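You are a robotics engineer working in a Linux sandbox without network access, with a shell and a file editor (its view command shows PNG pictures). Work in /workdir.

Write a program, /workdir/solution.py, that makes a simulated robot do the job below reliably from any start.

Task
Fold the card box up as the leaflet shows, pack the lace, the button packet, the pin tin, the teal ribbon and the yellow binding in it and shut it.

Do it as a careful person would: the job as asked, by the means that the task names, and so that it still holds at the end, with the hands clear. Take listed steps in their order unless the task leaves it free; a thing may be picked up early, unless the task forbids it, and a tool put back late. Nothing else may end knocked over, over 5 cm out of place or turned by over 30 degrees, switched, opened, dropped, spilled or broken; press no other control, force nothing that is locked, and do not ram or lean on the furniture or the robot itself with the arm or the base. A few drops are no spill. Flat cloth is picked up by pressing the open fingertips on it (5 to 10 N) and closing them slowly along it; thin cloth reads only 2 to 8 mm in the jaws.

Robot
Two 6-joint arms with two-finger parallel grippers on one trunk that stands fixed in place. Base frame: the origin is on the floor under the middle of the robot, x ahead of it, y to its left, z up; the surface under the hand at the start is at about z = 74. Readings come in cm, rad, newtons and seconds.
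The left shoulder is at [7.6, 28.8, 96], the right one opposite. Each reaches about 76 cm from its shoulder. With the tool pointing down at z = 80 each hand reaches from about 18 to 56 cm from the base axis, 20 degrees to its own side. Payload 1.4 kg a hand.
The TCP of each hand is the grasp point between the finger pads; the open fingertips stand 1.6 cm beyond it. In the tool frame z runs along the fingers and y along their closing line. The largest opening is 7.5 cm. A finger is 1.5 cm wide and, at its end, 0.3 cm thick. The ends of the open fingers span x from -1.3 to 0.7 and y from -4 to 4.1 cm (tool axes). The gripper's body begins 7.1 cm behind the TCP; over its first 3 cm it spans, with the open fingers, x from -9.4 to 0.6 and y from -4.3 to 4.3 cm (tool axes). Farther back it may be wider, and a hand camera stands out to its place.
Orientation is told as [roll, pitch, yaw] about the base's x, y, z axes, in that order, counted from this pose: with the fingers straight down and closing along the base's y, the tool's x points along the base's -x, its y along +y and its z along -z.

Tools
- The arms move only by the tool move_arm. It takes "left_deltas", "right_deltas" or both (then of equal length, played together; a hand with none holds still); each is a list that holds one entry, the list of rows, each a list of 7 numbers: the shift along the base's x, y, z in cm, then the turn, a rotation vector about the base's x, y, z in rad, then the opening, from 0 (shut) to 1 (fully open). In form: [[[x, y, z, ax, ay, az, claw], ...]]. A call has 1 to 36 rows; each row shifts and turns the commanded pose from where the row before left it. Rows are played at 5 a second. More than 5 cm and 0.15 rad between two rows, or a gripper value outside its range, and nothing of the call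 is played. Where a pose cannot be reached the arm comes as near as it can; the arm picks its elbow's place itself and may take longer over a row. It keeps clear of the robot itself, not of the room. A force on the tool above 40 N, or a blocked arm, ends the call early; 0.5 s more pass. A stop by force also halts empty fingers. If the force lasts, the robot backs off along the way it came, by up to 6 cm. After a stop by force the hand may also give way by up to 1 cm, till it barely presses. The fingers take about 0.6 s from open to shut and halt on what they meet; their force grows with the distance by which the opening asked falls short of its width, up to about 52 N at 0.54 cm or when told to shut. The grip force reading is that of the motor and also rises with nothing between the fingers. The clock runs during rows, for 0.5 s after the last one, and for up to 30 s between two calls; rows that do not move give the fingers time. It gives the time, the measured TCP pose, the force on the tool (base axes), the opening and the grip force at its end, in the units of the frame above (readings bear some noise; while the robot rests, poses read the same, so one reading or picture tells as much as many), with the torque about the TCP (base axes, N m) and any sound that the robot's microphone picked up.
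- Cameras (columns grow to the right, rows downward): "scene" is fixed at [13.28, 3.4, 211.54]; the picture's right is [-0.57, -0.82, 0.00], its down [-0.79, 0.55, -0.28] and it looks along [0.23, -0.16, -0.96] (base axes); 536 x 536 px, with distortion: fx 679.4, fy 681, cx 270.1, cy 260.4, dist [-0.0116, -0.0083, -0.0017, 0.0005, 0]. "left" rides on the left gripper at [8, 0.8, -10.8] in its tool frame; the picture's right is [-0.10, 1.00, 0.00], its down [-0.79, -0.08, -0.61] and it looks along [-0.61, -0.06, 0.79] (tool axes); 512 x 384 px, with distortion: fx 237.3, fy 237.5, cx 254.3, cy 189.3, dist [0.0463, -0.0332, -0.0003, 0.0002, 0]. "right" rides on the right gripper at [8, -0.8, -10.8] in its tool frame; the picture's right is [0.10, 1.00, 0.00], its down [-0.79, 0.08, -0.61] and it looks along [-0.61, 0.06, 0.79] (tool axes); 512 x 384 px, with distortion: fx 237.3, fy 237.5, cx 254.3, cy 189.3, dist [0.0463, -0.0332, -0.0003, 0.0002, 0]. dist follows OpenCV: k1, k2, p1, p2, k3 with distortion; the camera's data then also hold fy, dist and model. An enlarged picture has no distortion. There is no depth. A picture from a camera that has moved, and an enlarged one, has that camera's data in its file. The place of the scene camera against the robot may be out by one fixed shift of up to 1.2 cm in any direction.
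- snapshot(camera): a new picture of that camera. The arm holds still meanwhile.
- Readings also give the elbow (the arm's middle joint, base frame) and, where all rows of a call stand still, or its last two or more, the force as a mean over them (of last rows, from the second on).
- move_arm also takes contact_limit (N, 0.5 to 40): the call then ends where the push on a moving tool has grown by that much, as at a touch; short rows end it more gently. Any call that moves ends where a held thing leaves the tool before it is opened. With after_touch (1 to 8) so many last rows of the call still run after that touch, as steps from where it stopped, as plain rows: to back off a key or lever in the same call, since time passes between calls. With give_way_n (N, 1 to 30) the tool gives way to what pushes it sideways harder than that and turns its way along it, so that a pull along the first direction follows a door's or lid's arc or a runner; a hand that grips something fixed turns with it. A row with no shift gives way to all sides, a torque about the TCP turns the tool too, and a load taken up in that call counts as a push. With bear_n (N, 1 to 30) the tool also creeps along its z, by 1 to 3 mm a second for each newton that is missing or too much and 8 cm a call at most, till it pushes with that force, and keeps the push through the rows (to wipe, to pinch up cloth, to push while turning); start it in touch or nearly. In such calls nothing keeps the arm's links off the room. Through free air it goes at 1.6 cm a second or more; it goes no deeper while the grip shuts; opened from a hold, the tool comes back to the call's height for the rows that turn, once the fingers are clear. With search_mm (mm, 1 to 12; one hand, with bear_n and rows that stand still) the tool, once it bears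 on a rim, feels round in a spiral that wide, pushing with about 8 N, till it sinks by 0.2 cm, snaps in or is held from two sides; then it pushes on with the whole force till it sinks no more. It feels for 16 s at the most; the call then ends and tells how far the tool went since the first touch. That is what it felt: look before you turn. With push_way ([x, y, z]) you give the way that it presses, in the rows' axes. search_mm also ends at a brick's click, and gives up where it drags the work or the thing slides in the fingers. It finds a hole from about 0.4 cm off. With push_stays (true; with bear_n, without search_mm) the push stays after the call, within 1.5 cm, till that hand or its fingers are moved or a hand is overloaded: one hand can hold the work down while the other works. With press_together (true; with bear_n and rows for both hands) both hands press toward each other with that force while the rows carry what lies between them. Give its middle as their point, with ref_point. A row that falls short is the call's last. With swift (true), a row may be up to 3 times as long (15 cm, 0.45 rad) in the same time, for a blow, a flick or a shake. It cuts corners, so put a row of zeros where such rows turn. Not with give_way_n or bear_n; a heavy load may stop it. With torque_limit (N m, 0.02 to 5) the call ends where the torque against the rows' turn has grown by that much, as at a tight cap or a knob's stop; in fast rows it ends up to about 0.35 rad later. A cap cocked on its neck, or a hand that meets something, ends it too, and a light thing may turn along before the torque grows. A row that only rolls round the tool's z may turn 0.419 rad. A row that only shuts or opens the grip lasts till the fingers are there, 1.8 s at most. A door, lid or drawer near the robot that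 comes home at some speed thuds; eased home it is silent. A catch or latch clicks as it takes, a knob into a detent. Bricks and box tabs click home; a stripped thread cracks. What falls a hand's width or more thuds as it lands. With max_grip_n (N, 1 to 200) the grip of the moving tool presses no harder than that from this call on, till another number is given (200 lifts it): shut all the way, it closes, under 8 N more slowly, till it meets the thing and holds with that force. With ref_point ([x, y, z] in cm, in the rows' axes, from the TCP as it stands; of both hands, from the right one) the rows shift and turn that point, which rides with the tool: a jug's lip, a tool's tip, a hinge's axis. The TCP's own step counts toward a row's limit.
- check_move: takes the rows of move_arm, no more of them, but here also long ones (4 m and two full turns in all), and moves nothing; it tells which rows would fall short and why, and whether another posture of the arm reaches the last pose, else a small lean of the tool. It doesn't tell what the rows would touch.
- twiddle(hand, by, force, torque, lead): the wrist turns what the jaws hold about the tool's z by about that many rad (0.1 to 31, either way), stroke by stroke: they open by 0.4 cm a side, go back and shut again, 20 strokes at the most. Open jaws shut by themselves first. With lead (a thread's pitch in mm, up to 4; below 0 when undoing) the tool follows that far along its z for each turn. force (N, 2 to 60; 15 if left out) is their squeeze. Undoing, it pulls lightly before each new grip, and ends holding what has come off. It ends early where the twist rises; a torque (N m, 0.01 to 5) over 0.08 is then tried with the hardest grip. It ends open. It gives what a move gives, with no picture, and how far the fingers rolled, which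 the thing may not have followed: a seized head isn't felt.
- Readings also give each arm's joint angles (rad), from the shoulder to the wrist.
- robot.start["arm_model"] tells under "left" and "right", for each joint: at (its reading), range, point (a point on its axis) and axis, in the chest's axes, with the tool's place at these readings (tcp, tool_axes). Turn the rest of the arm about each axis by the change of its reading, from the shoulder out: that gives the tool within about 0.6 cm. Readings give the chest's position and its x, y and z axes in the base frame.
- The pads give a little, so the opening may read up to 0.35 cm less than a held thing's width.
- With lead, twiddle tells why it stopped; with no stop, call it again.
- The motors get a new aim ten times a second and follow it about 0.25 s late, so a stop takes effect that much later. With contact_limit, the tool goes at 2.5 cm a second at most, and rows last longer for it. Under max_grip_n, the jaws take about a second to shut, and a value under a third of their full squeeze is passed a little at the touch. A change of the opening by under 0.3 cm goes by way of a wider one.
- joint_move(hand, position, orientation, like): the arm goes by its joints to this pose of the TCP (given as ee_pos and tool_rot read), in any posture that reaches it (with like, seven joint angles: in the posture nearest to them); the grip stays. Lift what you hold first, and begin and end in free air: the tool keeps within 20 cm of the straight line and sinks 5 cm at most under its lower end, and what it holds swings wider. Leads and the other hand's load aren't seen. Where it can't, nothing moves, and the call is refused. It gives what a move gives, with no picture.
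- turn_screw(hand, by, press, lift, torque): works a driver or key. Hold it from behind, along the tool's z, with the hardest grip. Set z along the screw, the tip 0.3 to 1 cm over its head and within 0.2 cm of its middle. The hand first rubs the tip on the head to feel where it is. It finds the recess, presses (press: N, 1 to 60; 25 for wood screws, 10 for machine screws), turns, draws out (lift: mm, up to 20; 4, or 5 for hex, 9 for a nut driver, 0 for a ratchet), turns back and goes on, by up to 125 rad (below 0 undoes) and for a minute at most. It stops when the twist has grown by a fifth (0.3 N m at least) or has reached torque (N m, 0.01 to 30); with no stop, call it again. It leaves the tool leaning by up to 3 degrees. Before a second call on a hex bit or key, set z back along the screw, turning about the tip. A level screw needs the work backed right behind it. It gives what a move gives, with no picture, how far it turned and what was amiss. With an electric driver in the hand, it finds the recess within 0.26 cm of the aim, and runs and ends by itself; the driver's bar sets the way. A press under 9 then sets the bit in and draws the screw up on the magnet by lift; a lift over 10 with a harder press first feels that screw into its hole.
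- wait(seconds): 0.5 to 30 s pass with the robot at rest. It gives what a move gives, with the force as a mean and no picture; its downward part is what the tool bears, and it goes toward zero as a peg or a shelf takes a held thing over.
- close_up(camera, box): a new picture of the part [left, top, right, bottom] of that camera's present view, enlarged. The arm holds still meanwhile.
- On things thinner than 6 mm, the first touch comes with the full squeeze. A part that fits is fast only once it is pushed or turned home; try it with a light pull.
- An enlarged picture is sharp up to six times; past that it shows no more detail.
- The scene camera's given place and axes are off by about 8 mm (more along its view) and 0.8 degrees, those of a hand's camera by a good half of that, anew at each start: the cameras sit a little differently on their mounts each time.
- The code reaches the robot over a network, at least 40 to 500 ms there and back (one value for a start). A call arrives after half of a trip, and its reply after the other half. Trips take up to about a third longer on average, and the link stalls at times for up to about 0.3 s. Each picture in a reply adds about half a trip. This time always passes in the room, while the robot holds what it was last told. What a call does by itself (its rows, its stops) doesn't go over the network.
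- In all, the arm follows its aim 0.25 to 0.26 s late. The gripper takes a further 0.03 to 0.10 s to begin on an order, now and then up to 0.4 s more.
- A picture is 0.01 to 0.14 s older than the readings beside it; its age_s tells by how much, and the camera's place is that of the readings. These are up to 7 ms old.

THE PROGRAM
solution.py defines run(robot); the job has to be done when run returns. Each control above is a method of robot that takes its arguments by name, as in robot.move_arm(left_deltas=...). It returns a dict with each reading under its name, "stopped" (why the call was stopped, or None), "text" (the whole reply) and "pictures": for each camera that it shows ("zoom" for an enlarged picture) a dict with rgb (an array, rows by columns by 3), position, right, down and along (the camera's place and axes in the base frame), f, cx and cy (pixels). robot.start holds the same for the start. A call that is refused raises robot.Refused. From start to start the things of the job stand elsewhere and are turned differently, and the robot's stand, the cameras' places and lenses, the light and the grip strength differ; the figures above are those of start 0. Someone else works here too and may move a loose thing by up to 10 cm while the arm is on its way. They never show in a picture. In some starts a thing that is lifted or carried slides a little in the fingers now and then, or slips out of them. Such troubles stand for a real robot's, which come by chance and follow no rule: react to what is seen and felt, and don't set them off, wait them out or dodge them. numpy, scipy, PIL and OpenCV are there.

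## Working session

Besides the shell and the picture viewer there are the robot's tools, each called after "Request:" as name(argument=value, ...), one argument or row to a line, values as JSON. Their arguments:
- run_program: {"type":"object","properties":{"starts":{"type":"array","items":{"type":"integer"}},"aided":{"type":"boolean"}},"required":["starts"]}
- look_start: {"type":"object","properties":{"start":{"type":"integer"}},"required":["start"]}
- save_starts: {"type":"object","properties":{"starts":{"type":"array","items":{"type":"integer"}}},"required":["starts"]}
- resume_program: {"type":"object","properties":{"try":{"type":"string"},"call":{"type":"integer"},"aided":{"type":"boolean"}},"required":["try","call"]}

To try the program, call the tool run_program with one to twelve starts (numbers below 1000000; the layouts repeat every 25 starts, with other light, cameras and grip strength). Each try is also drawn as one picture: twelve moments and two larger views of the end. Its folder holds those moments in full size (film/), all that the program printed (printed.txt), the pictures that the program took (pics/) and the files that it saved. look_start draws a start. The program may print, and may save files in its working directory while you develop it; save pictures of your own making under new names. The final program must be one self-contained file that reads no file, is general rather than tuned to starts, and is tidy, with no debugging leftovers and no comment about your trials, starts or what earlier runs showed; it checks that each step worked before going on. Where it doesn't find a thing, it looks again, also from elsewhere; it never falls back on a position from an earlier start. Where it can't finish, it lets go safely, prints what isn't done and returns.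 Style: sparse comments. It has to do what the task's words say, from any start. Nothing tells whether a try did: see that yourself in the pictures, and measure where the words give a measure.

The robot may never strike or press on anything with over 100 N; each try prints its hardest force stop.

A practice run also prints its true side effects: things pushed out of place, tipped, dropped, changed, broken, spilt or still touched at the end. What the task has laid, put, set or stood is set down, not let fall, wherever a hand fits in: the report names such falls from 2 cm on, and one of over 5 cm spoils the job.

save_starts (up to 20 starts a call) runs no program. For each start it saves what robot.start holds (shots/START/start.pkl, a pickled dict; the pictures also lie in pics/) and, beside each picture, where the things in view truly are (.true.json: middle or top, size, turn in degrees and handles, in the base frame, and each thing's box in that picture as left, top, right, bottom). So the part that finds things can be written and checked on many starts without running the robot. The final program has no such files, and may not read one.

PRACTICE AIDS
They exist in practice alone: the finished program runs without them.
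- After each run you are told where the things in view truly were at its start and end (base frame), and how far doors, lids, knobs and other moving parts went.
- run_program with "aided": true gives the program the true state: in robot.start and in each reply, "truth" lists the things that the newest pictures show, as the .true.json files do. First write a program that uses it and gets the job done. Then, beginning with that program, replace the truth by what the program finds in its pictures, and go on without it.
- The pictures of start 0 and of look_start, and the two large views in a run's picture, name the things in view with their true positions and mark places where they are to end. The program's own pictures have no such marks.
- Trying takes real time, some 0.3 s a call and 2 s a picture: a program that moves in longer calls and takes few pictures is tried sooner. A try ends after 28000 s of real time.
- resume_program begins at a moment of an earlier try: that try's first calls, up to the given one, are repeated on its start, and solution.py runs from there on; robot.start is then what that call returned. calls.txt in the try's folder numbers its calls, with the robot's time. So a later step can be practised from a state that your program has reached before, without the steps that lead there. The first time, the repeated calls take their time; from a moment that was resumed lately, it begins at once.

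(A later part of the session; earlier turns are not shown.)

```bash
cd /workdir && cat src/g_job.py src/z_dev.py src/f_pack.py
```

```text
EARS = ('far back ear', 'near back ear', 'near front ear', 'far front ear')


def let_go(rig):
    """Opens whatever grips the card, and lifts hands that are still down."""
    for arm in sorted(rig.arms, key=lambda arm: arm.holding):
        if arm.width > arm.sent.w + 0.15:
            rig.send(arm, [arm.order(arm.pose.opened(min(OPEN, arm.width + 2)))], snap=True, hold=2)
    for arm in 2 * sorted(rig.arms, key=lambda arm: arm.holding):
        low = TABLE + 7 - arm.pose.at(finger_points(arm.width))[:, 2].min()
        if arm.holding or low > 1 or norm(arm.sent.p - arm.reading.p) > 1.5:
            rig.let_up(arm, max(2, low))


def prepare(place):
    """Finds everything, clears the working area, slides the blank into it, and calibrates the arms there."""
    rig, slides, waiting = place.rig, 0, list(place.rig.arms)
    place.find_blank(True)
    place.find_items(SLOTS)
    if any(in_the_way(item, place) for item in place.items.values()):
        for arm in rig.arms:
            x, y = min(42, place.box.origin[0]), place.box.origin[1] + 6 - 10 * arm.sign
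            place.calibrate(arm, [(x, y, camera, 0, 15, False) for camera in (65, -65)])
        place.pictures()
        place.find_items(SLOTS)
    mark('found', place)
    for _ in range(24):
        goal, crowding = home_of(place), [name for name, item in place.items.items() if in_the_way(item, place)]
        try:
            if crowding:
                Packer(place).set_aside(crowding[0])
                place.look()
                mark('cleared ' + crowding[0], place)
            elif max(norm(place.box.origin - goal.origin) / 1.2, abs(place.box.yaw) / 3.5) > (1 if slides < 4 else 2.2):
                slides += 1
                Hands(place).slide(goal)
                place.box = goal
                place.find_blank()
                mark('slid', place)
            elif waiting:
                arm, slides = waiting[0], 4
                stances = (((2, -4), 0, 0, 0, True), ((-2, 4), 85, 0, 12, False), ((5, 0), -85, 0, 15, True),
                           ((0, 12 - 14 * arm.sign), -45, -80, 35, False), ((4, 9 - 12 * arm.sign), 30, 70, 25, True))
                if place.calibrate(arm, [(*place.box.at(*spot)[:2], *rest) for spot, *rest in stances]):
                    waiting.remove(arm)
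            else:
                place.look()
                return mark('calibrated', place)
        except Trouble as trouble:
            log('TROUBLE', trouble)
            let_go(rig)
            place.find_blank(True)
        place.find_items(SLOTS)
    raise Trouble('the blank cannot be brought into place')


def next_step(place, tries):
    """The first step that is not yet done: its method, its subject, the angles it should leave, and other panels it may move."""
    box, a, tray, lid = place.box, place.box.angle, Tray(place), Lid(place)
    locked = place.tabs >= 2 and a['front'] > 75
    if not locked:
        for wall in SIDES if a['near wall'] > 15 > a['far wall'] else SIDES[::-1]:
            ears = [ear for ear in EARS if ear[0] == wall[0]]
            if a[wall] < 55 and max(a[ear] for ear in ears) < 50:
                return tray.wall, wall, {wall: 84}, ears
        for wall in SIDES:
            if a[wall] < ((86, 80, 74, -99) if a['front'] > 28 else (70, 62, -99, -99))[tries['stand_wall', wall]] and a['inner'] < 50:
                return tray.stand_wall, wall, {wall: 85}, []
        for ear in EARS:
            if a[ear] < 68:
                return tray.fold_ear, ear, {ear: 84}, []
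        if a['front'] < 28:
            return tray.raise_front, 'front', {'front': 45}, []
        return tray.roll_front, 'front', {'front': 52, 'inner': 100}, []
    if a['back'] + a['lid'] > 173:
        return None
    if a['back'] < 22 and max(a[name] for name in LID_FLAPS) < 36:
        for ear in EARS[:2]:
            if a[ear] < (85, 78, -99)[tries['fold_ear', ear]]:
                return tray.fold_ear, ear, {ear: 88}, []
        return lid.raise_back, 'back', {'back': 37, 'lid': 4}, []
    if a['back'] + a['lid'] < 140:
        for name, least, rest in (('near wing', 72, 84), ('far wing', 72, 84), ('flap', 36, 55)):
            if a[name] < least:
                return lid.fold_flap if name == 'flap' else lid.fold_wing, name, {name: rest}, []
        place.find_items(SLOTS)
        for name in SLOTS:
            if name not in place.items:
                raise Trouble('the %s is not found' % name)
            if not packed(place.items[name], box, 0 if place.shuts else 0.9):
                return Packer(place).pack, name, {}, []
    return lid.shut, 'lid', {'back': 88, 'lid': 92, 'flap': 87, 'near wing': 88, 'far wing': 88}, []


def work(place):
    counts, stuck = collections.defaultdict(collections.Counter), False
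    while step := next_step(place, tries := counts[sum(a > 28 for a in place.box.angle.values())]):
        method, subject, expected, loose = step
        box, goal = place.box, home_of(place)
        off = max(norm(box.origin - goal.origin) / 2.5, abs(box.yaw - goal.yaw) / 5.5)
        if off > (0.3 if stuck else 1) and box.angle['lid'] < 70 and tries['move', 'box'] < 4:
            method, subject, expected, loose = Packer(place).move, 'box', {}, []
        key, stuck = (method.__name__, subject), False
        place.retries = tries[key]
        tries[key] += 1
        if tries[key] > (7 if subject in SLOTS else DEV.get('tries', 4)) and subject != 'box':
            raise Trouble('%s %s does not succeed' % key)
        DEV['watch'] = [*expected, *loose, *SIDES * (subject == 'lid')]
        try:
            if felt := method(subject):
                box.angle.update(felt)
                expected = {}
            if subject == 'box':
                place.box = Box(goal.origin, goal.yaw, box.angle)
        except Trouble as trouble:
            log('TROUBLE', trouble)
            expected, loose, stuck = {}, [*expected, *loose], True
        let_go(place.rig)
        place.look(expected, loose)
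        mark('%s %s' % key, place)


def run(robot):
    place = start_place(robot)
    try:
        if not DEV.get('base'):
            prepare(place)
        work(place)
        log('DONE')
    except (Trouble, robot.Refused) as trouble:
        log('GIVEN UP', trouble)
        with contextlib.suppress(Trouble, robot.Refused):
            let_go(place.rig)
        print('Not done:', trouble)


np.set_printoptions(precision=2, suppress=True, linewidth=220)
def log(*a):
    with open('log.txt', 'a') as f:
        print(*a, file=f)
TRUE={'left side':'near wall','right side':'far wall','left front ear':'near front ear','right front ear':'far front ear','left back ear':'near back ear','right back ear':'far back ear','front wall':'front','wall top':'top','inner wall':'inner','back wall':'back','lid':'lid','left lid wing':'near wing','right lid wing':'far wing','lid flap':'flap'}
ABBR={'near wall':'nW','far wall':'fW','near front ear':'nF','far front ear':'fF','near back ear':'nB','far back ear':'fB','front':'F','top':'T','inner':'I','back':'B','lid':'L','near wing':'nw','far wing':'fw','flap':'fl'}
DEV={'rig':None,'true':None,'watch':[], 'seen':set()}
def truth_in(r):
    b=DEV['true']; DEV['seen']=set(); DEV.setdefault('fresh',set())
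    for t in r.get('truth',[]):
        if t['name']=='card box':
            if b is None: b=DEV['true']=Box([0,0,74],0)
            b.origin=vec(t['centre'][0],t['centre'][1],74); b.yaw=t['yaw']; DEV['tilt']=(t.get('tilt'),t['centre'][2])
    T={t['name']:t for t in r.get('truth',[])}
    for k,v in TRUE.items():
        if 'card box '+k in T and b is not None:
            DEV.setdefault('raw',{})[v]=T['card box '+k]['now']; DEV['seen'].add(v)
    if b is not None:
        b.angle.update(DEV.get('raw',{})); b.angle['inner']=DEV.get('raw',{}).get('inner',0)+DEV.get('raw',{}).get('top',0); b.angle['top']=0
        if 'top' not in DEV['seen']: DEV['seen'].discard('inner')
    DEV.setdefault('things',{}).update({k:v for k,v in T.items() if not k.startswith('card')})
def tstate(names=None):
    b=DEV['true']
    if b is None: return ''
    return '(%.1f %.1f %.0f%s) '%(*b.origin[:2],b.yaw,' tilt%s'%(DEV['tilt'],) if DEV['tilt'][0] else '')+' '.join('%s%.0f%s'%(ABBR[n],b.angle[n],'' if n in DEV['seen']|DEV['fresh'] else '?') for n in ABBR if (n in names if names else abs(b.angle[n])>1))+(' T%.0f'%DEV['raw'].get('top',0) if names and 'inner' in names and 'raw' in DEV else '')
def trace(arm,point,tag='  .'):
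    b=DEV['true']
    if b is not None and DEV.get('verbose',1): log(tag,arm.name[0],'tip',b.local(arm.pose.at(point)),'F',arm.felt(np.asarray(point,float))@b.R,'w%.2f lag%.2f %.1f'%(arm.width,np.abs(arm.lag()).max(),norm(arm.sent.p-arm.reading.p)),tstate(DEV['watch']))
_note=Rig.note
def note2(self,reply):
    if 'pictures' not in reply or not reply['pictures']: DEV['fresh']=set()
    truth_in(reply); DEV['fresh']|=DEV['seen']; DEV['calls']=DEV.get('calls',0)+1
    notes=[l for l in reply['text'].split('\n') if not l.startswith(('clock','left_','right_','chest')) and 'allow a turn' not in l and 'stops so far' not in l and 'picture' not in l and 'times; it has' not in l and l not in ('taken','')]
    if notes: log('NOTE',[n[:170] for n in notes])
    return _note(self,reply)
Rig.note=note2
import pickle,glob,time,os,copy
def describe(b,names=None): return '(%.1f %.1f %.0f) '%(*b.origin[:2],b.yaw)+' '.join('%s%.0f'%(ABBR[n],b.angle[n]) for n in ABBR if abs(b.angle[n])>2.5)
def mark(tag,place):
    n=DEV.get('calls',0)+DEV.get('base',0); rig=place.rig; b=DEV['true']; e=place.eyes
    log('== %s | call %d t%.0f cpu%.0f'%(tag,n,rig.reply['clock'],time.process_time()),tstate() if b else describe(place.box))
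    st={'arms':[(vars(a.sent),a.error) for a in rig.arms],'true':b and vars(b),'reply':{k:v for k,v in rig.reply.items() if k!='pictures'},'things':DEV.get('things'),
        'box':vars(place.box),'items':{k:(i.p,i.yaw) for k,i in place.items.items()},'edge':place.edge,'tabs':place.tabs,'mounts':e.mounts,'colour':e.colour,
        'overview':e.overview if not os.path.exists('overview.pkl') else None,'model':rig.robot.start['arm_model']}
    if st['overview'] is not None: pickle.dump(st['overview'],open('overview.pkl','wb')); st['overview']=None
    pickle.dump(st,open('state%d.pkl'%n,'wb'))
    if DEV.get('until') and tag.startswith(DEV['until']):
        DEV['times']=DEV.get('times',1)-1
        if DEV['times']<=0: raise Trouble('dev halt')
def start_place(robot):
    run=DEV.get('run')
    if run:
        d=glob.glob('/workdir/runs/%s'%run)[0]; S=pickle.load(open('%s/state%d.pkl'%(d,DEV['base']),'rb'))
        for k,v in S['reply'].items(): robot.start.setdefault(k,v)
        robot.start['arm_model']=S['model']; robot.start['pictures']={'scene':pickle.load(open(d+'/overview.pkl','rb'))}
    place=Workplace(robot); rig=DEV['rig']=place.rig; DEV['place']=place; truth_in(robot.start)
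    if run:
        for a,(s,e) in zip(rig.arms,S['arms']): a.sent=Pose(**s); a.error=e
        if S['true']: DEV['true']=Box([0,0,74],0); vars(DEV['true']).update(S['true']); DEV['tilt']=(0,0)
        DEV['things']=S['things']; vars(place.box).update(S['box']); place.items={k:Item(k,*v) for k,v in S['items'].items()}
        place.edge,place.tabs,place.eyes.mounts,place.eyes.colour=S['edge'],S['tabs'],S['mounts'],S['colour']
        place.box.angle.update(DEV.get('preset',{})); place.look(); mark('resumed',place)
    return place
def looked(place,views,box,loose):
    b=DEV['true']; m=misfit(views,box); k=DEV['looks']=DEV.get('looks',0)+1
    if not DEV.get('dry'):
        pickle.dump({'views':[dict(source=v.source,pose=vars(v.pose),free=np.packbits(v.free>0),sum=v.checksum,colour=place.eyes.colour[v.source[0]]) for v in views],
                     'guess':vars(place.box),'loose':loose,'box':vars(box),'true':b and copy.deepcopy(vars(b)),'fresh':set(DEV['fresh']),'things':copy.deepcopy(DEV.get('things'))},open('look%d.pkl'%k,'wb'))
    if b is None: log('   look%d mis %.2f'%(k,m),describe(box)); return box
    off={n:box.angle[n]-b.angle[n] for n in ABBR if n in DEV['fresh'] and abs(box.angle[n]-b.angle[n])>4.5}
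    log('   look%d mis %.2f off %s %.1f'%(k,m,(box.origin-b.origin)[:2],box.yaw-b.yaw),' '.join('%s%+.0f'%(ABBR[n],d) for n,d in off.items()))
    if DEV.get('truth'):
        for n in off:
            if abs(off[n])>8: box.angle[n]=b.angle[n]
    return box
def seen(place,item,view=None,guess=None):
    if view is not None:
        k=DEV['sights']=DEV.get('sights',0)+1
        pickle.dump({'views':[dict(source=v.source,pose=vars(v.pose),free=np.packbits(v.free>0),sum=v.checksum,colour=place.eyes.colour[v.source[0]]) for v in [view]],
                     'guess':vars(guess),'item':item and vars(item),'box':vars(place.box),'true':DEV['true'] and copy.deepcopy(vars(DEV['true'])),'things':copy.deepcopy(DEV.get('things'))},open('sight%d.pkl'%k,'wb'))
    b=DEV['true']; t=item and DEV.get('things',{}).get(item.name)
    if t and b: log('   seen',item.name,place.box.local(item.p)[:2]-b.local(vec(*t['centre']))[:2],'' if item.round else '%.0f'%wrap(item.yaw-t['yaw'],180))
    elif not item: log('   not seen')
def hovered(place,view,lowered,found,item):
    img=np.clip(view.rgb*(0.6+0.4*view.free[...,None]),0,255).astype('u1')[...,::-1].copy()
    for o,(R,t) in zip(OUTLINES,found.frames().values()):
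        P=o@R.T+t
        if ((P-view.pose.p)@view.pose.R[:,2]).min()>1: cv2.polylines(img,[np.round(view.project(P)*16).astype('i4')],True,(255,255,0),1,cv2.LINE_AA,4)
    cv2.polylines(img,[np.round(lowered.project(item.points(heights=[1.8]))*16).astype('i4')],True,(255,0,255),1,cv2.LINE_AA,4)
    k=DEV['hovers']=DEV.get('hovers',0)+1
    pickle.dump({'views':[dict(source=v.source,pose=vars(v.pose),free=np.packbits(v.free>0),sum=v.checksum,colour=place.eyes.colour[v.source[0]]) for v in [view]],'low':vars(lowered.pose),'guess':vars(place.box),'box':vars(found),'item':vars(item)},open('hover%d.pkl'%k,'wb')); cv2.imwrite('hover%d.png'%k,img)
_develop=Eyes.develop
def develop2(self,name,picture):
    v=_develop(self,name,picture); v.checksum=int(picture['rgb'][::7,::7].sum()); return v
Eyes.develop=develop2


SLOTS = {'lace': (-3.2, -2.9), 'button packet': (0, 4.2), 'pin tin': (4.6, -2.9), 'teal ribbon': (-5.35, 3.15), 'yellow binding': (5.35, 3.0)}
CROSSWISE = {'button packet': 90}


def packed(item, box, spare):
    u, v, _ = box.local(item.points()).T
    return max(np.abs(u).max() - 8.6, -7.0 - v.min(), v.max() - 8.7) < spare


class Packer(Hands):
    """Moves the items: out of the way, within reach, or into the box."""

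    def pinch(self, p, side, lean, w=0.0):
        """The hand with its pads round this point of the table."""
        R = attitude(side, side, lean)
        return Pose(vec(*(p - finger_section(R, 0.7).mean(0))[:2], p[2] + 0.2 - (R @ lowest(R))[2]), R, w)

    def slot(self, name, lean):
        return self.pinch(self.box.at(*SLOTS[name], THICK), self.box.yaw + 180, lean)

    def room(self, pose, name):
        points = np.vstack([hand_points(pose), pose.at((8.1, 0, -11.9)) - 2 * Z])
        return min([self.box.clearance(points)] + [item.distance(points) for item in self.place.items.values() if item.name != name])

    def grasp(self, item, leans, packing=False):
        """The best way to take the item: arm, camera side, lean, the width between the pads and the opening."""
        options = []
        for arm, lean in itertools.product(self.rig.arms, leans):
            home, reach = bearing(arm.foot - item.p), arm.slack(self.slot(item.name, lean).shifted(6 * Z)) if packing else 9
            turns = np.arange(0, 360, 180 if packing or item.size[0] > 6.5 else 90) + CROSSWISE.get(item.name, 0)
            if item.round:
                turns = np.arange(-90, 91, 22.5) + home - item.yaw
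            for t, spare in itertools.product(turns, (2.4, 1.2)):
                width = item.size[int(t % 180 == 0)]
                pose = self.pinch(item.p, item.yaw + t, lean, min(OPEN, width + spare))
                slack = min(arm.slack(pose), arm.slack(pose.shifted(5 * Z)), reach - 1)
                if slack > 1:
                    merit = min(slack, 3) + 4 * min(self.room(pose, item.name), 0.8) + spare - lean / 8 - width - abs(wrap(item.yaw + t - home)) / 90
                    options.append((merit - max(0, arm.sign * item.p[1]) / 5, arm, item.yaw + t, lean, width, pose.w))
        return max(options, key=lambda o: o[0])[1:] if options else None

    def sight(self, arm, item, over):
        """Looks at the item from the pose over it; None if it isn't there."""
        self.rig.travel(arm, over, self.height(arm.pose.p, over.p))
        view = self.place.eyes.view(arm.name)
        found = self.place.find([view], item.name, norm(PLAN - item.p, axis=2) < 14)
        seen(self.place, found, view, item)
        if found:
            self.place.items[item.name] = found
        return found

    def height(self, a, b):
        """How high the fingertips must go to pass over the box between these points."""
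        corners = np.vstack([self.box.changed({'flap': flap - self.box.angle['flap']}).corners() for flap in (0, 50)])
        near = norm(corners[:, None, :2] - np.linspace(a, b, 15)[:, :2], axis=2).min(1) < 13
        return max([TABLE + 2.3, *corners[near, 2]]) + 2.5

    def pick(self, item, leans, packing=False):
        """Takes the item and lifts it a little; gives the arm and the lean."""
        rig = self.rig
        for _ in range(3):
            if not (grasp := self.grasp(item, leans, packing)):
                return None
            arm, side, lean, width, w = grasp
            before, item = item, self.sight(arm, item, self.pinch(item.p, side, lean, OPEN).shifted(6.5 * Z))
            if item is None:
                return None
            swing = 0 if item.round else wrap(item.yaw - before.yaw, 180)
            pose = self.pinch(item.p + THICK * Z * (self.box.clearance(item.p, above=0) < 0.3), side + swing, lean, w)
            if norm(item.p - before.p) < 2 and abs(swing) < 20 and arm.slack(pose) > 0.3:
                pose = rig.descend(arm, pose, (4, 3))
                low = rig.touch(arm, pose.shifted(-0.2 * Z), lowest(pose.R), 1.4)
                trace(arm, lowest(pose.R), 'low')
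                if low.p[2] < pose.p[2] + 0.8:
                    pose = pose.shifted((low.p[2] + 0.15 - pose.p[2]) * Z)
                    rig.go(arm, pose)
                    rig.squeeze(arm, 18)
                    log('  picked', item.name, '%.2f of %.1f, level %.2f' % (arm.width, width, low.at(lowest(pose.R))[2] - TABLE))
                    if abs(arm.width - width + 0.1) < 0.55 and rig.go(arm, pose.shifted(1.5 * Z).opened(0), step=1.0):
                        return arm, lean
                    rig.go(arm, pose, snap=True, hold=2)
                rig.let_up(arm, 5)
                return None

    def over_slot(self, arm, name, pose):
        """Sees the box and the held item in one picture, and gives the pose that truly puts the item in its slot."""
        view, box, here, slot = self.place.eyes.view(arm.name), self.box, arm.pose, self.box.at(*SLOTS[name])
        lowered = view.changed(pose=view.pose.shifted(pose.p - here.p - THICK * Z))
        item = fit_item([lowered], Item(name, slot, box.yaw + CROSSWISE.get(name, 0)))
        found = fit_box([view], box, fixed=PANELS, moves=[dict(zip('xyz', 0.1 * unit(box.at(0, 0, 3) - view.pose.p))), {'z': 0.1}])
        slip = box.local(item.p)[0] - SLOTS[name][0]
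        shift = (found.at(SLOTS[name][0] - slip + np.clip(slip, -0.7, 0.7), SLOTS[name][1]) - slot) * (1, 1, 0)
        log('  over slot: box', (found.origin - box.origin) @ box.R, '%.1f slip %.2f' % (found.yaw - box.yaw, slip), 'shift', shift @ box.R)
        hovered(self.place, view, lowered, found, item)
        return pose.shifted(shift * (norm(shift) < 2.5))

    def put(self, arm, pose, name=None):
        """Carries the held item to the pose, or, if it is named, to its slot there, and sets it down."""
        rig, width, tip = self.rig, arm.width, lowest(pose.R)
        height = self.height(arm.pose.p, pose.p)
        if gap(arm.bulk(pose), rig.other(arm).bulk(rig.other(arm).pose)) < 8:
            rig.park(rig.other(arm))
        way = rig.route(arm, pose.shifted(self.box.R @ (-5 - SLOTS[name][0], 0, 5.8) if name else 4.5 * Z), height, 2.5)
        if way and rig.go(arm, *way, step=2.8, swing=0.1) and arm.width > width - 0.7:
            if name:
                pose = self.over_slot(arm, name, pose)
            for u, v in ((0, 0), (0.7, 0), (-0.7, 0), (0, 0.7), (0, -0.7), (0, 0)):  # it may come down on a neighbour's rim
                rig.go(arm, Pose(vec(*arm.pose.p[:2], max(arm.pose.p[2], pose.p[2] + 3.5)), pose.R))
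                low = rig.touch(arm, rig.descend(arm, pose.shifted(self.box.R @ (u, v, 0)), (arm.pose.p[2] - pose.p[2], 3.2, 2.3)), tip, 1.4)
                trace(arm, tip, 'put')
                if low.p[2] < pose.p[2] + 0.7:
                    break
            rig.go(arm, low)
        elif arm.width > width - 0.7:
            log('  stopped', way is None, arm.width)
            here = arm.pose.opened(0)
            rig.go(arm, rig.touch(arm, here.shifted((TABLE + 0.2 - here.at(lowest(here.R))[2]) * Z), lowest(here.R), 1.4))
        else:
            log('  lost')
        rig.send(arm, [arm.sent.opened(max(1.0, arm.width + 0.85))], snap=True, hold=2)
        rig.let_up(arm, 6)

    def free_spot(self, arm, item, lean):
        """The hand's pose at the nearest free place for the item that the work does not need."""
        place, options = self.place, []
        views = [place.eyes.view('scene'), *place.views[1:]]
        bare = sum(cv2.blur(view.plan(view.table * view.free), (15, 15)) for view in views)
        bare = bare / np.maximum(0.5, sum(cv2.blur(view.plan(view.free), (15, 15)) for view in views))
        for p in PLAN[::4, ::4][(within((max(place.edge + 7, 28), -56), (56, 54)) & (bare > 0.8))[::4, ::4]]:
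            there = Item(item.name, p, bearing(arm.foot - p))
            if all(norm(other.p - p) > 9.5 for other in place.items.values() if other.name != item.name) and not in_the_way(there, place, 1.5):
                pose = self.pinch(p, there.yaw, lean)
                ease = min(arm.slack(pose), arm.slack(self.pinch(p, there.yaw, 15)), 4)
                if ease > 1.5:
                    options.append((3 * ease - norm(p - item.p), pose))
        if not options:
            raise Trouble('no free place for the ' + item.name)
        return max(options, key=lambda o: o[0])[1]

    def draw_near(self, item):
        """Presses two fingertips on an item that lies too far off to be gripped, and draws it toward the arm."""
        rig, arm = self.rig, min(self.rig.arms, key=lambda arm: norm(arm.foot - item.p))
        home = bearing(arm.foot - item.p)
        for lean in range(10, 51, 5):
            R = attitude(home, home, lean)
            if arm.slack(Pose.placing(lowest(R), item.p + 1.5 * Z, R)) > 1:
                break
        if item := self.sight(arm, item, Pose.placing(lowest(R), item.p + 7 * Z + 4 * heading(home), R, OPEN)):
            pose = Pose.placing(lowest(R), item.p + Item.HEIGHT * Z + 0.7 * heading(home), R, 2.0)
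            others = [other.p for other in self.place.items.values() if other.name != item.name]
            pulls = [d * heading(home + a) for d in (5, 9, 13) for a in (-40, -20, 0, 20, 40)]

            def merit(pull):
                line = np.linspace(item.p, item.p + pull, 5)[1:]
                room = min([self.box.clearance(line, above=0) - 5] + [norm(line - p, axis=1).min() - 7.5 for p in others])
                return 5 * min(room, 0.5) - max(44, norm((item.p + pull - arm.foot)[:2])) - norm(pull) / 10
            pull = max(pulls, key=merit)
            rig.go(arm, pose.shifted(2.5 * Z), snap=True)
            pose = rig.touch(arm, pose, lowest(R))
            rig.send(arm, [arm.pushing(pose.shifted(t * pull), lowest(R), 1.5 * t * unit(pull) - 4 * Z) for t in np.linspace(0, 1, 6)], step=1.0, swing=0.06)
            rig.let_up(arm, 5)
            self.place.items[item.name] = Item(item.name, item.p + pull, item.yaw)

    def set_aside(self, name):
        item, leans = self.place.items[name], (15, 25, 35, 45)
        if not (grasp := self.grasp(item, leans)):
            return self.draw_near(item)
        pose = self.free_spot(grasp[0], item, grasp[2])
        if held := self.pick(item, leans[leans.index(grasp[2]):][:1]):
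            arm = held[0]
            self.put(arm, pose if arm is grasp[0] else self.pinch(self.place.items[name].p, bearing(arm.pose.R[:, 0]), held[1]))

    def move(self, _):
        (self.drag if max(self.box.angle[wall] for wall in SIDES) > 55 else self.slide)(home_of(self.place))

    def pack(self, name):
        item, leans = self.place.items[name], (15, 22, 30, 37)
        if not self.grasp(item, leans, True):
            return self.set_aside(name)
        if held := self.pick(item, leans, True):
            self.put(held[0], self.slot(name, held[1]), name)


LID_HOME = Box((39, -9), 11)


def home_of(place):
    """Where the box is best worked on; flat, its near wall either overhangs the table's edge or lies well on the table."""
    if place.tabs >= 2:
        return LID_HOME
    if min(place.box.angle[wall] for wall in SIDES) > 55:
        return Box((38, -8), 0)
    return Box((min(38, place.edge + 11.5) if place.edge > 24.5 else max(38.5, place.edge + 16.3), -8), 0)


def in_the_way(item, place, margin=0.0):
    """Whether the item lies where the blank slides or the fingers work."""
    box, points, goal = place.box, item.points(), home_of(place)
    way = [Box(box.origin + t * (goal.origin - box.origin), box.yaw + t * (goal.yaw - box.yaw)) for t in (0.2, 0.4, 0.6, 0.8)]
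    return (min(b.clearance(points, above=0) for b in (goal, LID_HOME)) < 5 + margin or
            min(b.clearance(points, above=0) for b in way) < 0.7 + margin or box.clearance(points, above=0) < 3 * margin - 0.1)
```

```bash
cd /workdir && cat src/d_fold.py
```

```text
SIDES = ('near wall', 'far wall')
HOLD_FORCE = 24.0
LIFT_GAP, LIFT_ROLL = 3.5, -12.0


class Crease:
    """A crease that lies on the table, seen along it: x runs inward from it, z up. The edge to be lifted lies
    `reach` outside it, or, where that is negative, on the other side."""

    def __init__(self, box, name, along, camera, lean, reach, lead=15):
        point, out, _ = box.crease(name)
        self.out, self.reach = out * np.sign(reach), abs(reach)
        self.axis = np.cross(self.out, Z)
        self.point, self.camera, self.lean, self.lead = point + along * self.axis, camera, lean, lead

    def at(self, x, z):
        return self.point - x * self.out + z * Z

    def axes(self, roll):
        """Fingers closing across the crease; a positive roll lifts the outer one."""
        side = bearing(self.camera * self.axis) - self.camera * np.clip(self.lean / 2, -6, 6)
        return turn(self.axis, roll) @ attitude(side, side, self.lean)

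    def tip(self, outer, w):
        R = self.axes(0)
        return lowest(R, outer * np.sign(R[:, 1] @ self.out) * w / 2)

    def pose(self, outer, x, z, roll, w):
        return Pose.placing(self.tip(outer, w), self.at(x, z), self.axes(roll), w)

    def force(self, a, push, moment):
        """A push along the panel at the angle a, and what it takes to give this moment."""
        return (moment / self.reach * (Z * cos(a) - self.out * sin(a))) - push * (self.out * cos(a) + Z * sin(a))

    def on_edge(self, a, push=0.0, moment=0.0, under=0.0):
        """The outer pad pressed on the edge of the panel at the angle a: pose, fingertip and force."""
        pose = self.pose(1, -self.reach * cos(a), self.reach * sin(a) - 0.15 - under, LIFT_ROLL + 0.7 * max(0, a - 8), OPEN)
        return pose, self.tip(1, OPEN), self.force(a, push, moment)

    def arc(self, a, under=0.0):
        """The outer finger behind the panel at the angle a."""
        r = self.reach - np.interp(a, [25, 45, 75, 110, 140], [0, 0.4, 1.3, 1.4, 0.9])
        r -= max(0, self.reach - 5) * np.interp(a, [0, 60], [0, 0.22])
        x, z = -r * cos(a) - 0.15 * sin(a), max(-0.15 - under, r * sin(a) - np.interp(a, [25, 45, 75], [0.7 + under, 0.7, 0]))
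        drop = np.interp(a, [22, 45, 62, 90], [0, 0.7, 0.6, 0]) * (self.reach < 5)
        w = np.interp(a, [20, 60], [OPEN, LIFT_GAP])
        moment = np.interp(a, [0, 12, 30, 60, 135], [0, 19, 18, 19, 22]) * self.reach / (self.reach - 0.5)
        push = np.interp(a, [25, 35, 45, 60, 80], [38, 32, 24, 13, 0] if self.reach < 5 else [38, 27, 16, 0, 0]) / self.reach
        return (self.pose(1, x + 0.25 * drop, z - drop, np.interp(a, [50, 110, 140, 170], [-self.lead, 0, 0, -10]), w), self.tip(1, w),
                self.force(a, push, moment))

    def pressed(self, a, force):
        pose, tip, _ = self.arc(a)
        return pose, tip, force * (Z * cos(a + 10) - self.out * sin(a + 10))


class Hands:
    """Ways of holding and moving the box, as it was last seen."""

    def __init__(self, place):
        self.place, self.rig, self.box = place, place.rig, place.box

    def pins(self, spots, force=HOLD_FORCE, worth=lambda spot: 0, states=()):
        """Ways for an arm to pin the card down with its shut fingers, clear of the box in these states too: merit and step."""
        def ways(arm):
            for spot in [p for p in spots if p[0] > self.place.edge + 2]:
                home = bearing(arm.foot - spot)
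                for camera, (toward, lean) in itertools.product((-70, -35, 0, 35, 70), [(0, 0), *itertools.product((-90, -45, 0, 45), (14, 28))]):
                    R = attitude(home + arm.sign * camera, home - arm.sign * toward, lean)
                    step = Pose.placing(lowest(R), spot, R), lowest(R), -force * Z
                    if arm.ease(step) > 1 and (room := min(box.clearance(hand_points(step[0])) for box in (self.box, *states))) > 1.3:
                        centres, radii = (a[12:] for a in arm.bulk(step[0]))
                        room = min(room, *(box.clearance(centres, radii=radii) for box in (self.box, *states[-1:])))
                        if room > 0.3:
                            yield worth(spot) + min(room, 3) - lean / 15 - abs(camera) / 100, step
        return ways

    def grips(self, wall, places):
        """Ways for an arm to take a standing wall between its fingers: merit and step."""
        def ways(arm):
            for v, camera, lean in itertools.product(places, (-1, 1), (-24, -12, 0, 12, 24)):
                c = Crease(self.box, wall, 0, camera, lean, 4.8)
                c.point = c.point + self.box.R @ (0, v, 0)
                pose = c.pose(0, 0, 2.4, 0, max(3.5, 1.4 + 9.6 * cos(self.box.angle[wall])))
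                if arm.slack(pose) > 1 and self.box.clearance(hand_points(pose), [wall]) > 0.7:
                    yield -abs(lean) / 25, (pose, 0 * Z, 0 * Z)
        return ways

    def pair(self, works, helps, line=None):
        """The best of the works (merit, arm, key steps, plan), with one of the ways for the other hand to help."""
        best, holds, rated, retries = None, {}, [], self.place.retries
        random = np.random.default_rng(retries)
        for merit, arm, steps, plan in works:
            slack = min(map(arm.ease, steps))
            if slack > 0.2:
                rated.append((merit + min(4, slack) / 2 - 4 * max(0, 1 - slack) + 0.4 * retries * random.normal(), arm, steps, plan))
        for merit, arm, steps, plan in sorted(rated, key=lambda w: -w[0])[:30]:
            holder = self.rig.other(arm)
            if holder not in holds:
                holds[holder] = [(m + min(holder.slack(step[0]), 4) / 2 + 0.2 * retries * random.normal(), step[0], holder.sweep([step])) for m, step in helps(holder)]
            swept = arm.sweep(steps)
            for m, pose, bulk in holds[holder]:
                total = merit + m - (0 if line is None else ((pose.p - steps[0][0].p) @ line) ** 2 / 6)
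                if (best is None or total > best[0]) and (room := gap(swept, bulk)) > 0.5:
                    total -= max(0, 4 + retries - room) + 2 * max(0, 3 + retries / 2 - room)
                    if best is None or total > best[0]:
                        best = total, arm, plan, pose, room
        if best is None:
            raise Trouble('the hands cannot both reach the box')
        log('pair', best[1].name, [x for x in best[2] if not isinstance(x, Arm)] if isinstance(best[2], tuple) and len(best[2]) > 2 else '', 'hold', self.box.local(best[3].p), best[3].R[:, 2], 'room %.1f merit %.1f' % (best[4], best[0]))
        return best[1:4]

    def take(self, arm, grip):
        self.rig.travel(arm, grip.shifted(4 * Z), TABLE + 7)
        self.rig.go(arm, grip, step=2)
        self.rig.settle(arm, grip, 1)
        self.rig.squeeze(arm, 15)
        trace(arm, 0 * Z, 'took')
        arm.holding = True

    def release(self, arm):
        self.rig.send(arm, [arm.order(arm.pose.opened(4))], snap=True, hold=1)
        self.rig.let_up(arm, 5)

    def pin(self, arm, pose, force=HOLD_FORCE, brace=0.0):
        point = lowest(pose.R)
        self.rig.travel(arm, pose.shifted(2 * Z), max(TABLE + 8, self.rig.safe * (arm is self.rig.left)), 0)
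        pose = self.rig.touch(arm, pose, point)
        self.rig.send(arm, [arm.pushing(pose, point, -force * Z + k * brace) for k in (0, 1)], step=0.8, swing=0.05)
        trace(arm, point, 'pin')
        arm.holding = True

    def plan_fold(self, name, reach, lead, places, pins, keys):
        works = []
        for arm, along, camera, lean in itertools.product(self.rig.arms, places, (-1, 1), (-20, -10, 10, 20, 30)):
            c = Crease(self.box, name, along, camera, lean, reach, lead)
            works.append((-abs(lean - 8) / 12, arm, keys(c), (along, camera, lean, reach, lead)))
        return self.pair(works, pins, c.axis)

    def slide(self, goal):
        """Presses a fingertip of each hand on the flat blank and slides it to where the goal lies."""
        rig, box = self.rig, self.box
        shift, swing = goal.origin - box.origin, goal.yaw - box.yaw
        shift, swing = shift * min(1.3, 1 + 2.5 / norm(shift)), swing + np.clip(0.6 * swing, -7, 7)  # the fingers slip a little
        way = [Box(box.origin + t * shift, box.yaw + t * swing) for t in np.linspace(0, 1, int(max(norm(shift) / 2, abs(swing) / 5)) + 2)]
        paths = {}
        for arm, v in ((rig.left, 21), (rig.right, -6)):
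            ways = []
            for u, lean in itertools.product((-6, -3, 0, 3, 6), (0, 12, 24)):
                home = bearing(arm.foot - box.at(u, v))
                R = attitude(home, home, lean)
                poses = [Pose.placing(lowest(R), b.at(u, v, THICK), turn(Z, b.yaw - box.yaw) @ R) for b in way]
                inside = min(poses[0].p[0], poses[-1].p[0]) - self.place.edge
                ease = min(arm.ease((pose, lowest(R), 4 * unit(shift) - 6 * Z)) for pose in (poses[0], poses[-1]))
                ways.append((min(4, inside - 2, ease, 4 * box.clearance(hand_points(poses[0])) - 2) - lean / 20 - abs(u) / 10, poses))
            paths[arm] = max(ways, key=lambda w: w[0])[1]
        for arm, poses in paths.items():
            rig.travel(arm, poses[0].shifted(2 * Z), rig.safe)
            arm.holding = True
            level = rig.touch(arm, poses[0], lowest(poses[0].R)).p - poses[0].p
            paths[arm] = [pose.shifted(level) for pose in poses]
        pull = {arm: 3.5 * (poses[-1].p - poses[0].p) / max(2, norm(poses[-1].p - poses[0].p)) for arm, poses in paths.items()}
        rig.play({arm: [arm.pushing(poses[0], lowest(poses[0].R), -6 * Z)] +
                  [arm.pushing(pose, lowest(pose.R), pull[arm] - 6 * Z) for pose in poses] for arm, poses in paths.items()}, step=1.0, swing=0.06)
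        for arm, poses in paths.items():
            log('slid', arm.pose.p - poses[-1].p)
        rig.play({arm: [arm.pushing(arm.pose, lowest(arm.pose.R), -4 * Z), arm.order(arm.pose.shifted(0.5 * Z)), arm.order(arm.pose.shifted(4 * Z))]
                  for arm in paths}, step=1.0, swing=0.06)
        rig.left.holding = rig.right.holding = False

    def drag(self, goal):
        """Takes the box by a side wall and draws it to where the goal lies."""
        box, arm, options = self.box, self.rig.right, []
        way = [Box(box.origin + t * (goal.origin - box.origin), box.yaw + t * (goal.yaw - box.yaw)) for t in np.linspace(0, 1, 6)]
        for wall in [wall for wall in SIDES if box.angle[wall] > 55]:
            for merit, (grip, _, _) in self.grips(wall, (-2, 0, 2))(arm):
                poses = [Pose(b.at(*box.local(grip.p)), b.R @ box.R.T @ grip.R) for b in way]
                room = min([1.0] + [item.distance(hand_points(grip)) for item in self.place.items.values()])
                options.append((merit + min(3, *map(arm.slack, poses)) + 3 * room, grip, poses))
        if not options:
            raise Trouble('the box is out of reach')
        _, grip, poses = max(options, key=lambda o: o[0])
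        self.take(arm, grip)
        self.rig.go(arm, *poses, step=1.5, swing=0.08)
        self.rig.settle(arm, poses[-1], 1)
        self.release(arm)

    def set_up(self, arm, pose, hold, force=HOLD_FORCE, brace=0.0):
        """Brings the working hand over its place and pins the card with the other."""
        self.rig.travel(arm, pose.shifted(6 * Z), self.rig.safe)
        self.pin(self.rig.other(arm), hold, force, brace)

    def loosen(self, name, spots, walls, to=32, places=(-5, 0, 5)):
        """Pins a flat panel and tips the rest up by a standing wall, so that the panel's edge stays off the table."""
        rig, box = self.rig, self.box
        hinge, out, _ = box.crease(name)
        hinge, out = vec(*hinge[:2], TABLE), heading(bearing(out))

        def tipped(pose, a):
            S = turn(np.cross(Z, out), a)
            return Pose.placing(Z, hinge + S @ (pose.at(Z) - hinge), pose.R), Z, S @ Z * 2.5 * (a > 0)
        works = [(merit, arm, [tipped(grip, a) for a in (0, to / 2, to)], grip) for arm, wall in itertools.product(rig.arms, walls)
                 for merit, (grip, _, _) in self.grips(wall, places)(arm) if (hinge - grip.p) @ out > 11]
        arm, grip, hold = self.pair(works, self.pins([box.at(u, v, THICK) for u, v in spots], 20))
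        self.set_up(arm, grip, hold, 20)
        self.take(arm, grip)
        grip = arm.pose
        rig.send(arm, [arm.pushing(*tipped(grip, a)) for a in np.linspace(0, to, 6)], step=2, swing=0.08)
        trace(arm, 0 * Z, 'tipped')
        rig.go(arm, *[tipped(grip, a)[0] for a in np.linspace(to, 1, 5)], step=2, swing=0.08)
        self.release(arm)
        rig.let_up(rig.other(arm), 7)


class Tray(Hands):
    """Folds up the side walls, their ears and the double front wall."""

    def find_level(self, arm, c, pose, tip, height):
        """Brings the finger down on the table beside the panel, and sets the crease's height by it."""
        start = pose.shifted(1.3 * c.out)
        self.rig.travel(arm, start.shifted(2 * Z), TABLE + height)
        c.point = c.point + Z * (self.rig.touch(arm, start, tip).at(tip)[2] - start.at(tip)[2] + 0.08)
        trace(arm, tip, 'touch')

    def lever(self, arm, c, moment, to, under=0.0, push=8.0):
        """Presses the outer pad on the edge and takes it up till the crease gives; False if the edge slips off."""
        rig, (edge, tip, _) = self.rig, c.on_edge(0, under=under)
        if under:
            rig.travel(arm, edge.shifted(1.3 * c.out + 3 * Z), TABLE + 3)
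            rig.go(arm, edge.shifted(1.3 * c.out), step=1.0)
        else:
            self.find_level(arm, c, edge, tip, 3)
            edge = c.on_edge(0)[0]
        forces = ((0, 0), (push, 0)) if under else ((0, 4), (push, 4), (push + 1, 3), (push + 1, 2), (push, 1.2))
        rig.send(arm, [arm.pushing(edge, tip, -f * c.out - down * Z) for f, down in forces], step=0.8, swing=0.05, hold=1)
        trace(arm, tip, 'slide')
        found = (arm.pose.at(tip) - edge.at(tip)) @ c.out
        held = abs(found) < 2.2
        if held:
            c.point = c.point + found * c.out
        for angles in np.linspace(0, to, 12).reshape(4, 3):
            if held:
                rig.send(arm, [arm.pushing(*c.on_edge(a, push, moment * min(1, a / 15), under)) for a in angles], step=1.0, swing=0.06)
                trace(arm, tip, 'up')
                held = norm(arm.pose.at(tip) - c.on_edge(angles[-1], under=under)[0].at(tip)) < 2.5
        return held

    def bend(self, arm, c, start, to, under=0.0, press=0.0):
        """Gets the outer pad under the panel's edge, pushes it over to the angle, and lets it back gently."""
        rig, (first, tip, _) = self.rig, c.arc(0, under)
        if under:
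            rig.travel(arm, first.shifted(1.3 * c.out + 3 * Z), TABLE + 3)
            rig.go(arm, first.shifted(1.3 * c.out), step=1.0)
        else:
            self.find_level(arm, c, first, tip, 3)
        first = c.arc(0, under)[0]
        if start < 18:
            rig.send(arm, [arm.pushing(first, tip, -f * c.out - (0 if under else 2) * Z) for f in (1, 34 / c.reach)], step=0.8, swing=0.05, hold=1)
            trace(arm, tip, 'slide')
            found = (arm.pose.at(tip) - first.at(tip)) @ c.out + 0.25
            if c.reach < 5 and abs(found) < 1.5:
                c.point = c.point + (max(found, -0.3) if start > 11 else found) * c.out
            rig.send(arm, [arm.pushing(*c.arc(a, under)) for a in (10, 14, 18, 22, 26, 30, 35)], step=1.0, swing=0.06)
        else:
            rig.send(arm, [arm.order(first), arm.order(c.arc(25, under)[0]), arm.pushing(*c.arc(42, under))], step=1.0, swing=0.06)
        trace(arm, tip, 'lifted')
        if not rig.follow(arm, [c.arc(a, under) for a in (42, 50, 60, 72, 87, 103, 120) if a < to - 3] + [c.arc(to)] * 2):
            return rig.let_up(arm, 2)
        if press:
            off = arm.pose.p - c.arc(to)[0].p
            for f in np.linspace(8, press, 4):
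                pose, tip, force = c.pressed(135 + 1.3 * (f - 6), f)
                rig.bear(arm, pose.shifted(off), tip, force)
                trace(arm, tip, 'press')
        rig.go(arm, *[c.arc(a)[0] for a in np.linspace(to - 5, 0.7 * to - 30, 5)], step=1.2)
        rig.let_up(arm, 4)

    def loosen_far_wall(self, under):
        box = self.box
        arm, plan, hold = self.plan_fold('far wall', -23.1, 0, (-4, 0, 4), self.pins([box.at(10.8, v, THICK) for v in (-4, 0, 4)]),
                                         lambda c: [c.on_edge(0, -2), c.on_edge(0, 8), c.on_edge(16, 8, 40), c.on_edge(32, 8, 40)])
        c = Crease(box, 'far wall', *plan)
        self.set_up(arm, c.on_edge(0)[0], hold, brace=4 * c.out)
        held = self.lever(arm, c, 40, 32, under)
        if held:
            self.rig.send(arm, [arm.pushing(*c.on_edge(*step, under)) for step in ((19, 8, 20), (5, 5, 0), (4, -2, 0))], step=1.5, swing=0.08)
        self.rig.let_up(arm, 2)
        self.rig.let_up(self.rig.other(arm), 7)
        return held

    def fold_side(self, name, under=0.0, to=135, press=20):
        box, s = self.box, -1 if name.startswith('near') else 1
        pivot = max(self.place.edge, box.at(-12, 0)[0]) if s > 0 else box.at(9.15, 0)[0]
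        pins = self.pins([box.at(s * u, v, THICK) for u in (-6, -4, -2, 0) for v in (-5, 0, 5)], HOLD_FORCE,
                         lambda spot: min(4.5, abs(spot[0] - pivot)), [box.changed({name: a - box.angle[name]}) for a in (60, 90, 120, 155)])
        arm, plan, hold = self.plan_fold(name, 4.8, 14, (-5, 0, 5), pins, lambda c: [
            (c.arc(0)[0].shifted(1.3 * c.out), Z, 0 * Z), *(c.arc(a) for a in (10, 50, 90, to)), c.pressed(155, press)])
        c = Crease(box, name, *plan)
        self.set_up(arm, c.arc(0)[0], hold, brace=3 * c.out)
        self.bend(arm, c, box.angle[name], to, under, press)

    def ear_pose(self, name, a, arm, skew, lean, stretch):
        """A finger's straight edge, low behind the ear at the angle a, and how far its upper part stands before its end.
        Pushed high up, the ear would lean the wall in and dig into the card below."""
        hinge, out, normal = self.box.crease(name)
        normal = heading(bearing(normal))
        n, home, w = normal * cos(a) - out * sin(a), bearing(arm.foot - hinge), 5.0 * (skew != 0)
        middle = wrap(bearing(normal - out) + skew - home)
        R = attitude(home + np.clip(middle + wrap(bearing(n) - bearing(normal - out)), -108, 108), bearing(-n), lean)
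        R = turn(np.cross(Z, heading(home)), stretch * np.interp(abs(a - 25), [12, 45], [0, 1])) @ R
        side = -np.sign(skew)
        pusher = finger_points(1, [0])[:, 1] * side >= 0
        end, rise = R @ (0, side * w / 2, 1.6), np.interp(a, [45, 80], [0, 1.4])
        low, high = (finger_points(w, [0]) @ R.T)[pusher] - end, finger_section(R, 3.4 - rise, w)[pusher] - end
        touching = np.vstack([low, high])
        weights = np.exp(touching @ n / 0.15)
        at = hinge - normal * np.interp(a, [60, 135], [0, 1.2]) + 3.8 * (out * cos(a) + normal * sin(a)) - n * THICK / 2 - weights @ touching / weights.sum()
        rise = max(rise, -0.3 - (finger_points(w, [0]) @ R.T - end)[:, 2].min())
        return Pose(vec(*at[:2], TABLE + 1.2 + rise) - end, R, w), (high @ n).max() - (low @ n).max()

    def ear_works(self, name, arms, angles):
        works, starting = [], angles[0] < 20
        for plan in itertools.product(arms, (0, -75, 75) if starting else (0,), (0, 5, 12), (0, 15)):
            poses, overhangs = zip(*[self.ear_pose(name, a, *plan) for a in angles])
            if not starting or (max(overhangs[1:3]) < 0.1 and all(self.box.clearance(hand_points(p), [name]) > 0.35 for p in poses[1:])):
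                works.append((-plan[2] / 20 - max(overhangs[1:]) - 5 * starting * max(-0.2, *overhangs[1:3]), plan[0], [(p, Z, 0 * Z) for p in poses], plan))
        return works

    def push_ear(self, name, arm, plan, start, to):
        poses, normal = [self.ear_pose(name, a, *plan)[0] for a in np.linspace(start, to, 10)], self.box.crease(name)[2]
        overhang = 4.6 * max(0, normal[2]) * (start < 20)
        self.rig.travel(arm, poses[0].shifted(-overhang * heading(bearing(normal))), TABLE + 6.5)
        self.rig.go(arm, *poses, step=1.8)
        self.rig.settle(arm, poses[-1], 1)
        trace(arm, vec(0, 0, 1.6), 'ear')
        back = [self.ear_pose(name, a, *plan)[0] for a in np.linspace(to, 0.5 * to, 4)]
        self.rig.go(arm, *back, back[-1].shifted(4 * Z), step=2.0)

    def fold_ear(self, name):
        """A back ear is folded further, since the back wall would jam under one that points outward."""
        rig, box = self.rig, self.box
        start, behind, to = box.angle[name] - 20, *((1, 158) if 'front' in name else (-1, 170))
        pins = self.pins([box.at(u, behind * v, THICK) for u in (-4, 0, 4) for v in (4, 6)], 15)
        if start < 20:
            arm, plan, hold = self.pair(self.ear_works(name, rig.arms, (start, 13, 35, 70, 100)), pins)
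            self.set_up(arm, self.ear_pose(name, start, *plan)[0], hold, 15)
            self.push_ear(name, arm, plan, start, 100)
            rig.let_up(rig.other(arm), 7)
            start = 25
        arm, plan, hold = self.pair(self.ear_works(name, rig.arms, (start, 70, 110, to)), pins)
        self.set_up(arm, self.ear_pose(name, start, *plan)[0], hold, 15)
        self.push_ear(name, arm, plan, start, to)
        rig.let_up(rig.other(arm), 7)

    def back_pins(self, force=HOLD_FORCE):
        return self.pins([self.box.at(u, v, THICK) for u in (-4, -2, 0, 2, 4) for v in (3, 5, 7)], force)

    def stand_wall(self, name):
        """Pushes a side wall upright from outside; the friction in its crease keeps it there."""
        works = []
        for arm, v, camera, lean in itertools.product(self.rig.arms, (-4.5, -2), (-1, 1), (-24, -12, 0, 12, 24)):
            c = Crease(self.box, name, 0, camera, lean, 4.8)
            c.point = c.point + self.box.R @ (0, v, 0)
            poses = [c.pose(1, x, z, -5, 3.5) for x, z in ((-1.6 - 4.8 * max(0.25, cos(self.box.angle[name])), 3.4), (0.1, 3.4), (-0.9, 3.4), (-1.3, 7))]
            if self.box.clearance(hand_points(poses[0]), [name]) > 0.5:
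                works.append((-abs(lean) / 30 - v / 5, arm, [(pose, Z, 0 * Z) for pose in poses], (c, poses)))
        arm, (c, poses), hold = self.pair(works, self.back_pins(15))
        self.set_up(arm, poses[0], hold, 15)
        self.rig.travel(arm, poses[0], TABLE + 6.5)
        self.rig.send(arm, [arm.pushing(poses[1], c.tip(1, 3.5), -3 * c.out)], step=1.0)
        trace(arm, c.tip(1, 3.5), 'stand')
        self.rig.go(arm, *poses[2:], step=2.0)

    def wall(self, name):
        box = self.box
        under = 1.0 * (min(box.at(-13.95, v)[0] for v in (-5, 5)) < self.place.edge - 0.5)
        s, opposite = (-1, 'far wall') if name == 'near wall' else (1, 'near wall')
        if box.angle[name] < 15 and not (under and s < 0):
            if box.angle[opposite] > 55:
                self.loosen(name, [(10.7 * s, v) for v in (-4, 0, 4)], [opposite])
            elif not self.loosen_far_wall(under):
                return
        self.fold_side(name, under * (s < 0))

    def raise_front(self, name):
        box = self.box
        if box.angle[name] < 15:
            self.loosen(name, [(u, -10) for u in (-2, 0, 2)], SIDES, 36)
        arm, plan, hold = self.plan_fold(name, 10, 38, (-1.5, 1.5), self.back_pins(), lambda c: [c.arc(a) for a in (0, 30, 60, 95)])
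        c = Crease(box, name, *plan)
        self.set_up(arm, c.arc(0)[0], hold, brace=2 * c.out)
        self.bend(arm, c, box.angle[name], 95)

    def roll_front(self, name):
        """Rolls the inner wall over the ears, squeezes both walls together, and presses them home."""
        rig, box, arm = self.rig, self.box, self.rig.right
        c, front = Crease(box, name, 5.0, 1, 0, 10), box.angle[name]

        def inner(x, z, w, roll, inward=0, down=0):
            return c.pose(-1, x, z, roll, w), c.tip(-1, w), -inward * c.out - down * Z

        def outer(a, w, roll, r=3.9, off=0.15, push=5):
            return c.pose(1, -r * cos(a) - off * sin(a), r * sin(a) - off * cos(a), roll, w), c.tip(1, w), push * (Z * cos(a) - c.out * sin(a))
        if box.angle['inner'] < 60:
            way = [inner(*step)[0] for step in ((-8.6, 5.2, 4, -25), (-5.5, 6.6, 4, -25), (-2.5, 8.4, 4, -18), (-0.4, 9.1, 5, -10))]
            roll = [inner(*step) for step in ((1.3, 9.0, 6, -8, 3.8, 2.2), (2.7, 7.9, 6, -8, 2.3, 4), (3.5, 6.3, 6, -8, 0.3, 5),
                                              (3.6, 4.8, 6, -8, -0.5, 6), (3.5, 3.3, 6, -4, -1, 7), (3.2, 2.4, 4.8, -2, -1, 5))]
        else:
            way = [outer(front, OPEN, -35, r, 1.1)[0] for r in (7.5, 3.9)]
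            roll = [outer(*step) for step in ((front + 8, OPEN, -35), (front / 2 + 48, 6, -38), (90, 4.8, -40), (92, 4.2, -40), (92, 3.8, -22), (92, 3.5, 0))]
            roll += [inner(3.2, 3.0, 3.5, 10, 3, 3), inner(2.9, 2.3, 3.2, 8, 1, 3)]
        roll += [inner(2.6, 1.9, 3.2, 0, -1, 3), inner(1.8, 1.5, 2.2, 0, 0, 1)]
        _, _, hold = self.pair([(0, arm, [(way[0], Z, 0 * Z), *roll[::2]], None)], self.back_pins())
        self.set_up(arm, way[0].shifted(3 * Z), hold)
        rig.travel(arm, way[0], TABLE + 9)
        rig.go(arm, *way)
        if rig.follow(arm, roll, limit=18) and arm.width < 3.8:
            rig.go(arm, c.pose(0, 0.35, 1.6, 0, 0), hold=4, max_grip_n=200)
            trace(arm, 1.6 * Z, 'squeeze')
            if arm.width < 2.2:
                self.press_tabs(arm)
        rig.send(arm, [arm.sent.opened(min(OPEN, arm.width + 1.7))], hold=2, snap=True)
        rig.let_up(arm, 7)

    def free_tabs(self, arm, width):
        """Lifts a little in a hard grip, where the double wall's width shows that the tabs have caught on the floor."""
        for force in (3, 7):
            if arm.width > width:
                self.rig.bear(arm, arm.pose.opened(0), 1.6 * Z, force * Z, hold=2)
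                trace(arm, 1.6 * Z, 'eased')
        self.rig.send(arm, [arm.sent], hold=3, max_grip_n=9)

    def press_tabs(self, arm):
        """With the double wall in its fingers, the hand leans its body on the wall's top till the tabs click."""
        rig, tip, body = self.rig, 1.6 * Z, vec(-9.4, 0, -6.9)
        wanted = rig.clicks + 2 - self.place.tabs
        self.free_tabs(arm, 1.0)
        held = arm.pose
        leaned = [Pose.placing(tip, vec(*held.at(tip)[:2], TABLE + z), turn(self.box.R @ Y, lean) @ held.R) for z, lean in ((0.7, 0), (1.2, 12), (1.2, 20), (1.2, 24))]
        for _ in range(3):
            if rig.clicks < wanted:
                rig.bear(arm, leaned[0], tip, -8 * Z, hold=1)
                trace(arm, tip, 'low')
                rig.go(arm, arm.pose.opened(0), hold=4, max_grip_n=200)
                trace(arm, tip, 'again')
                self.free_tabs(arm, 0.9)
                rig.go(arm, *leaned[1:], step=1, swing=0.06)
                for force in (6, 12, 18, 24, 30, 34):
                    if rig.clicks >= wanted or not rig.bear(arm, leaned[-1], body, -force * Z):
                        break
                    trace(arm, body, 'push %d' % force)
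                rig.go(arm, leaned[-1], step=1.5)
        self.place.tabs = 2 + rig.clicks - wanted
```

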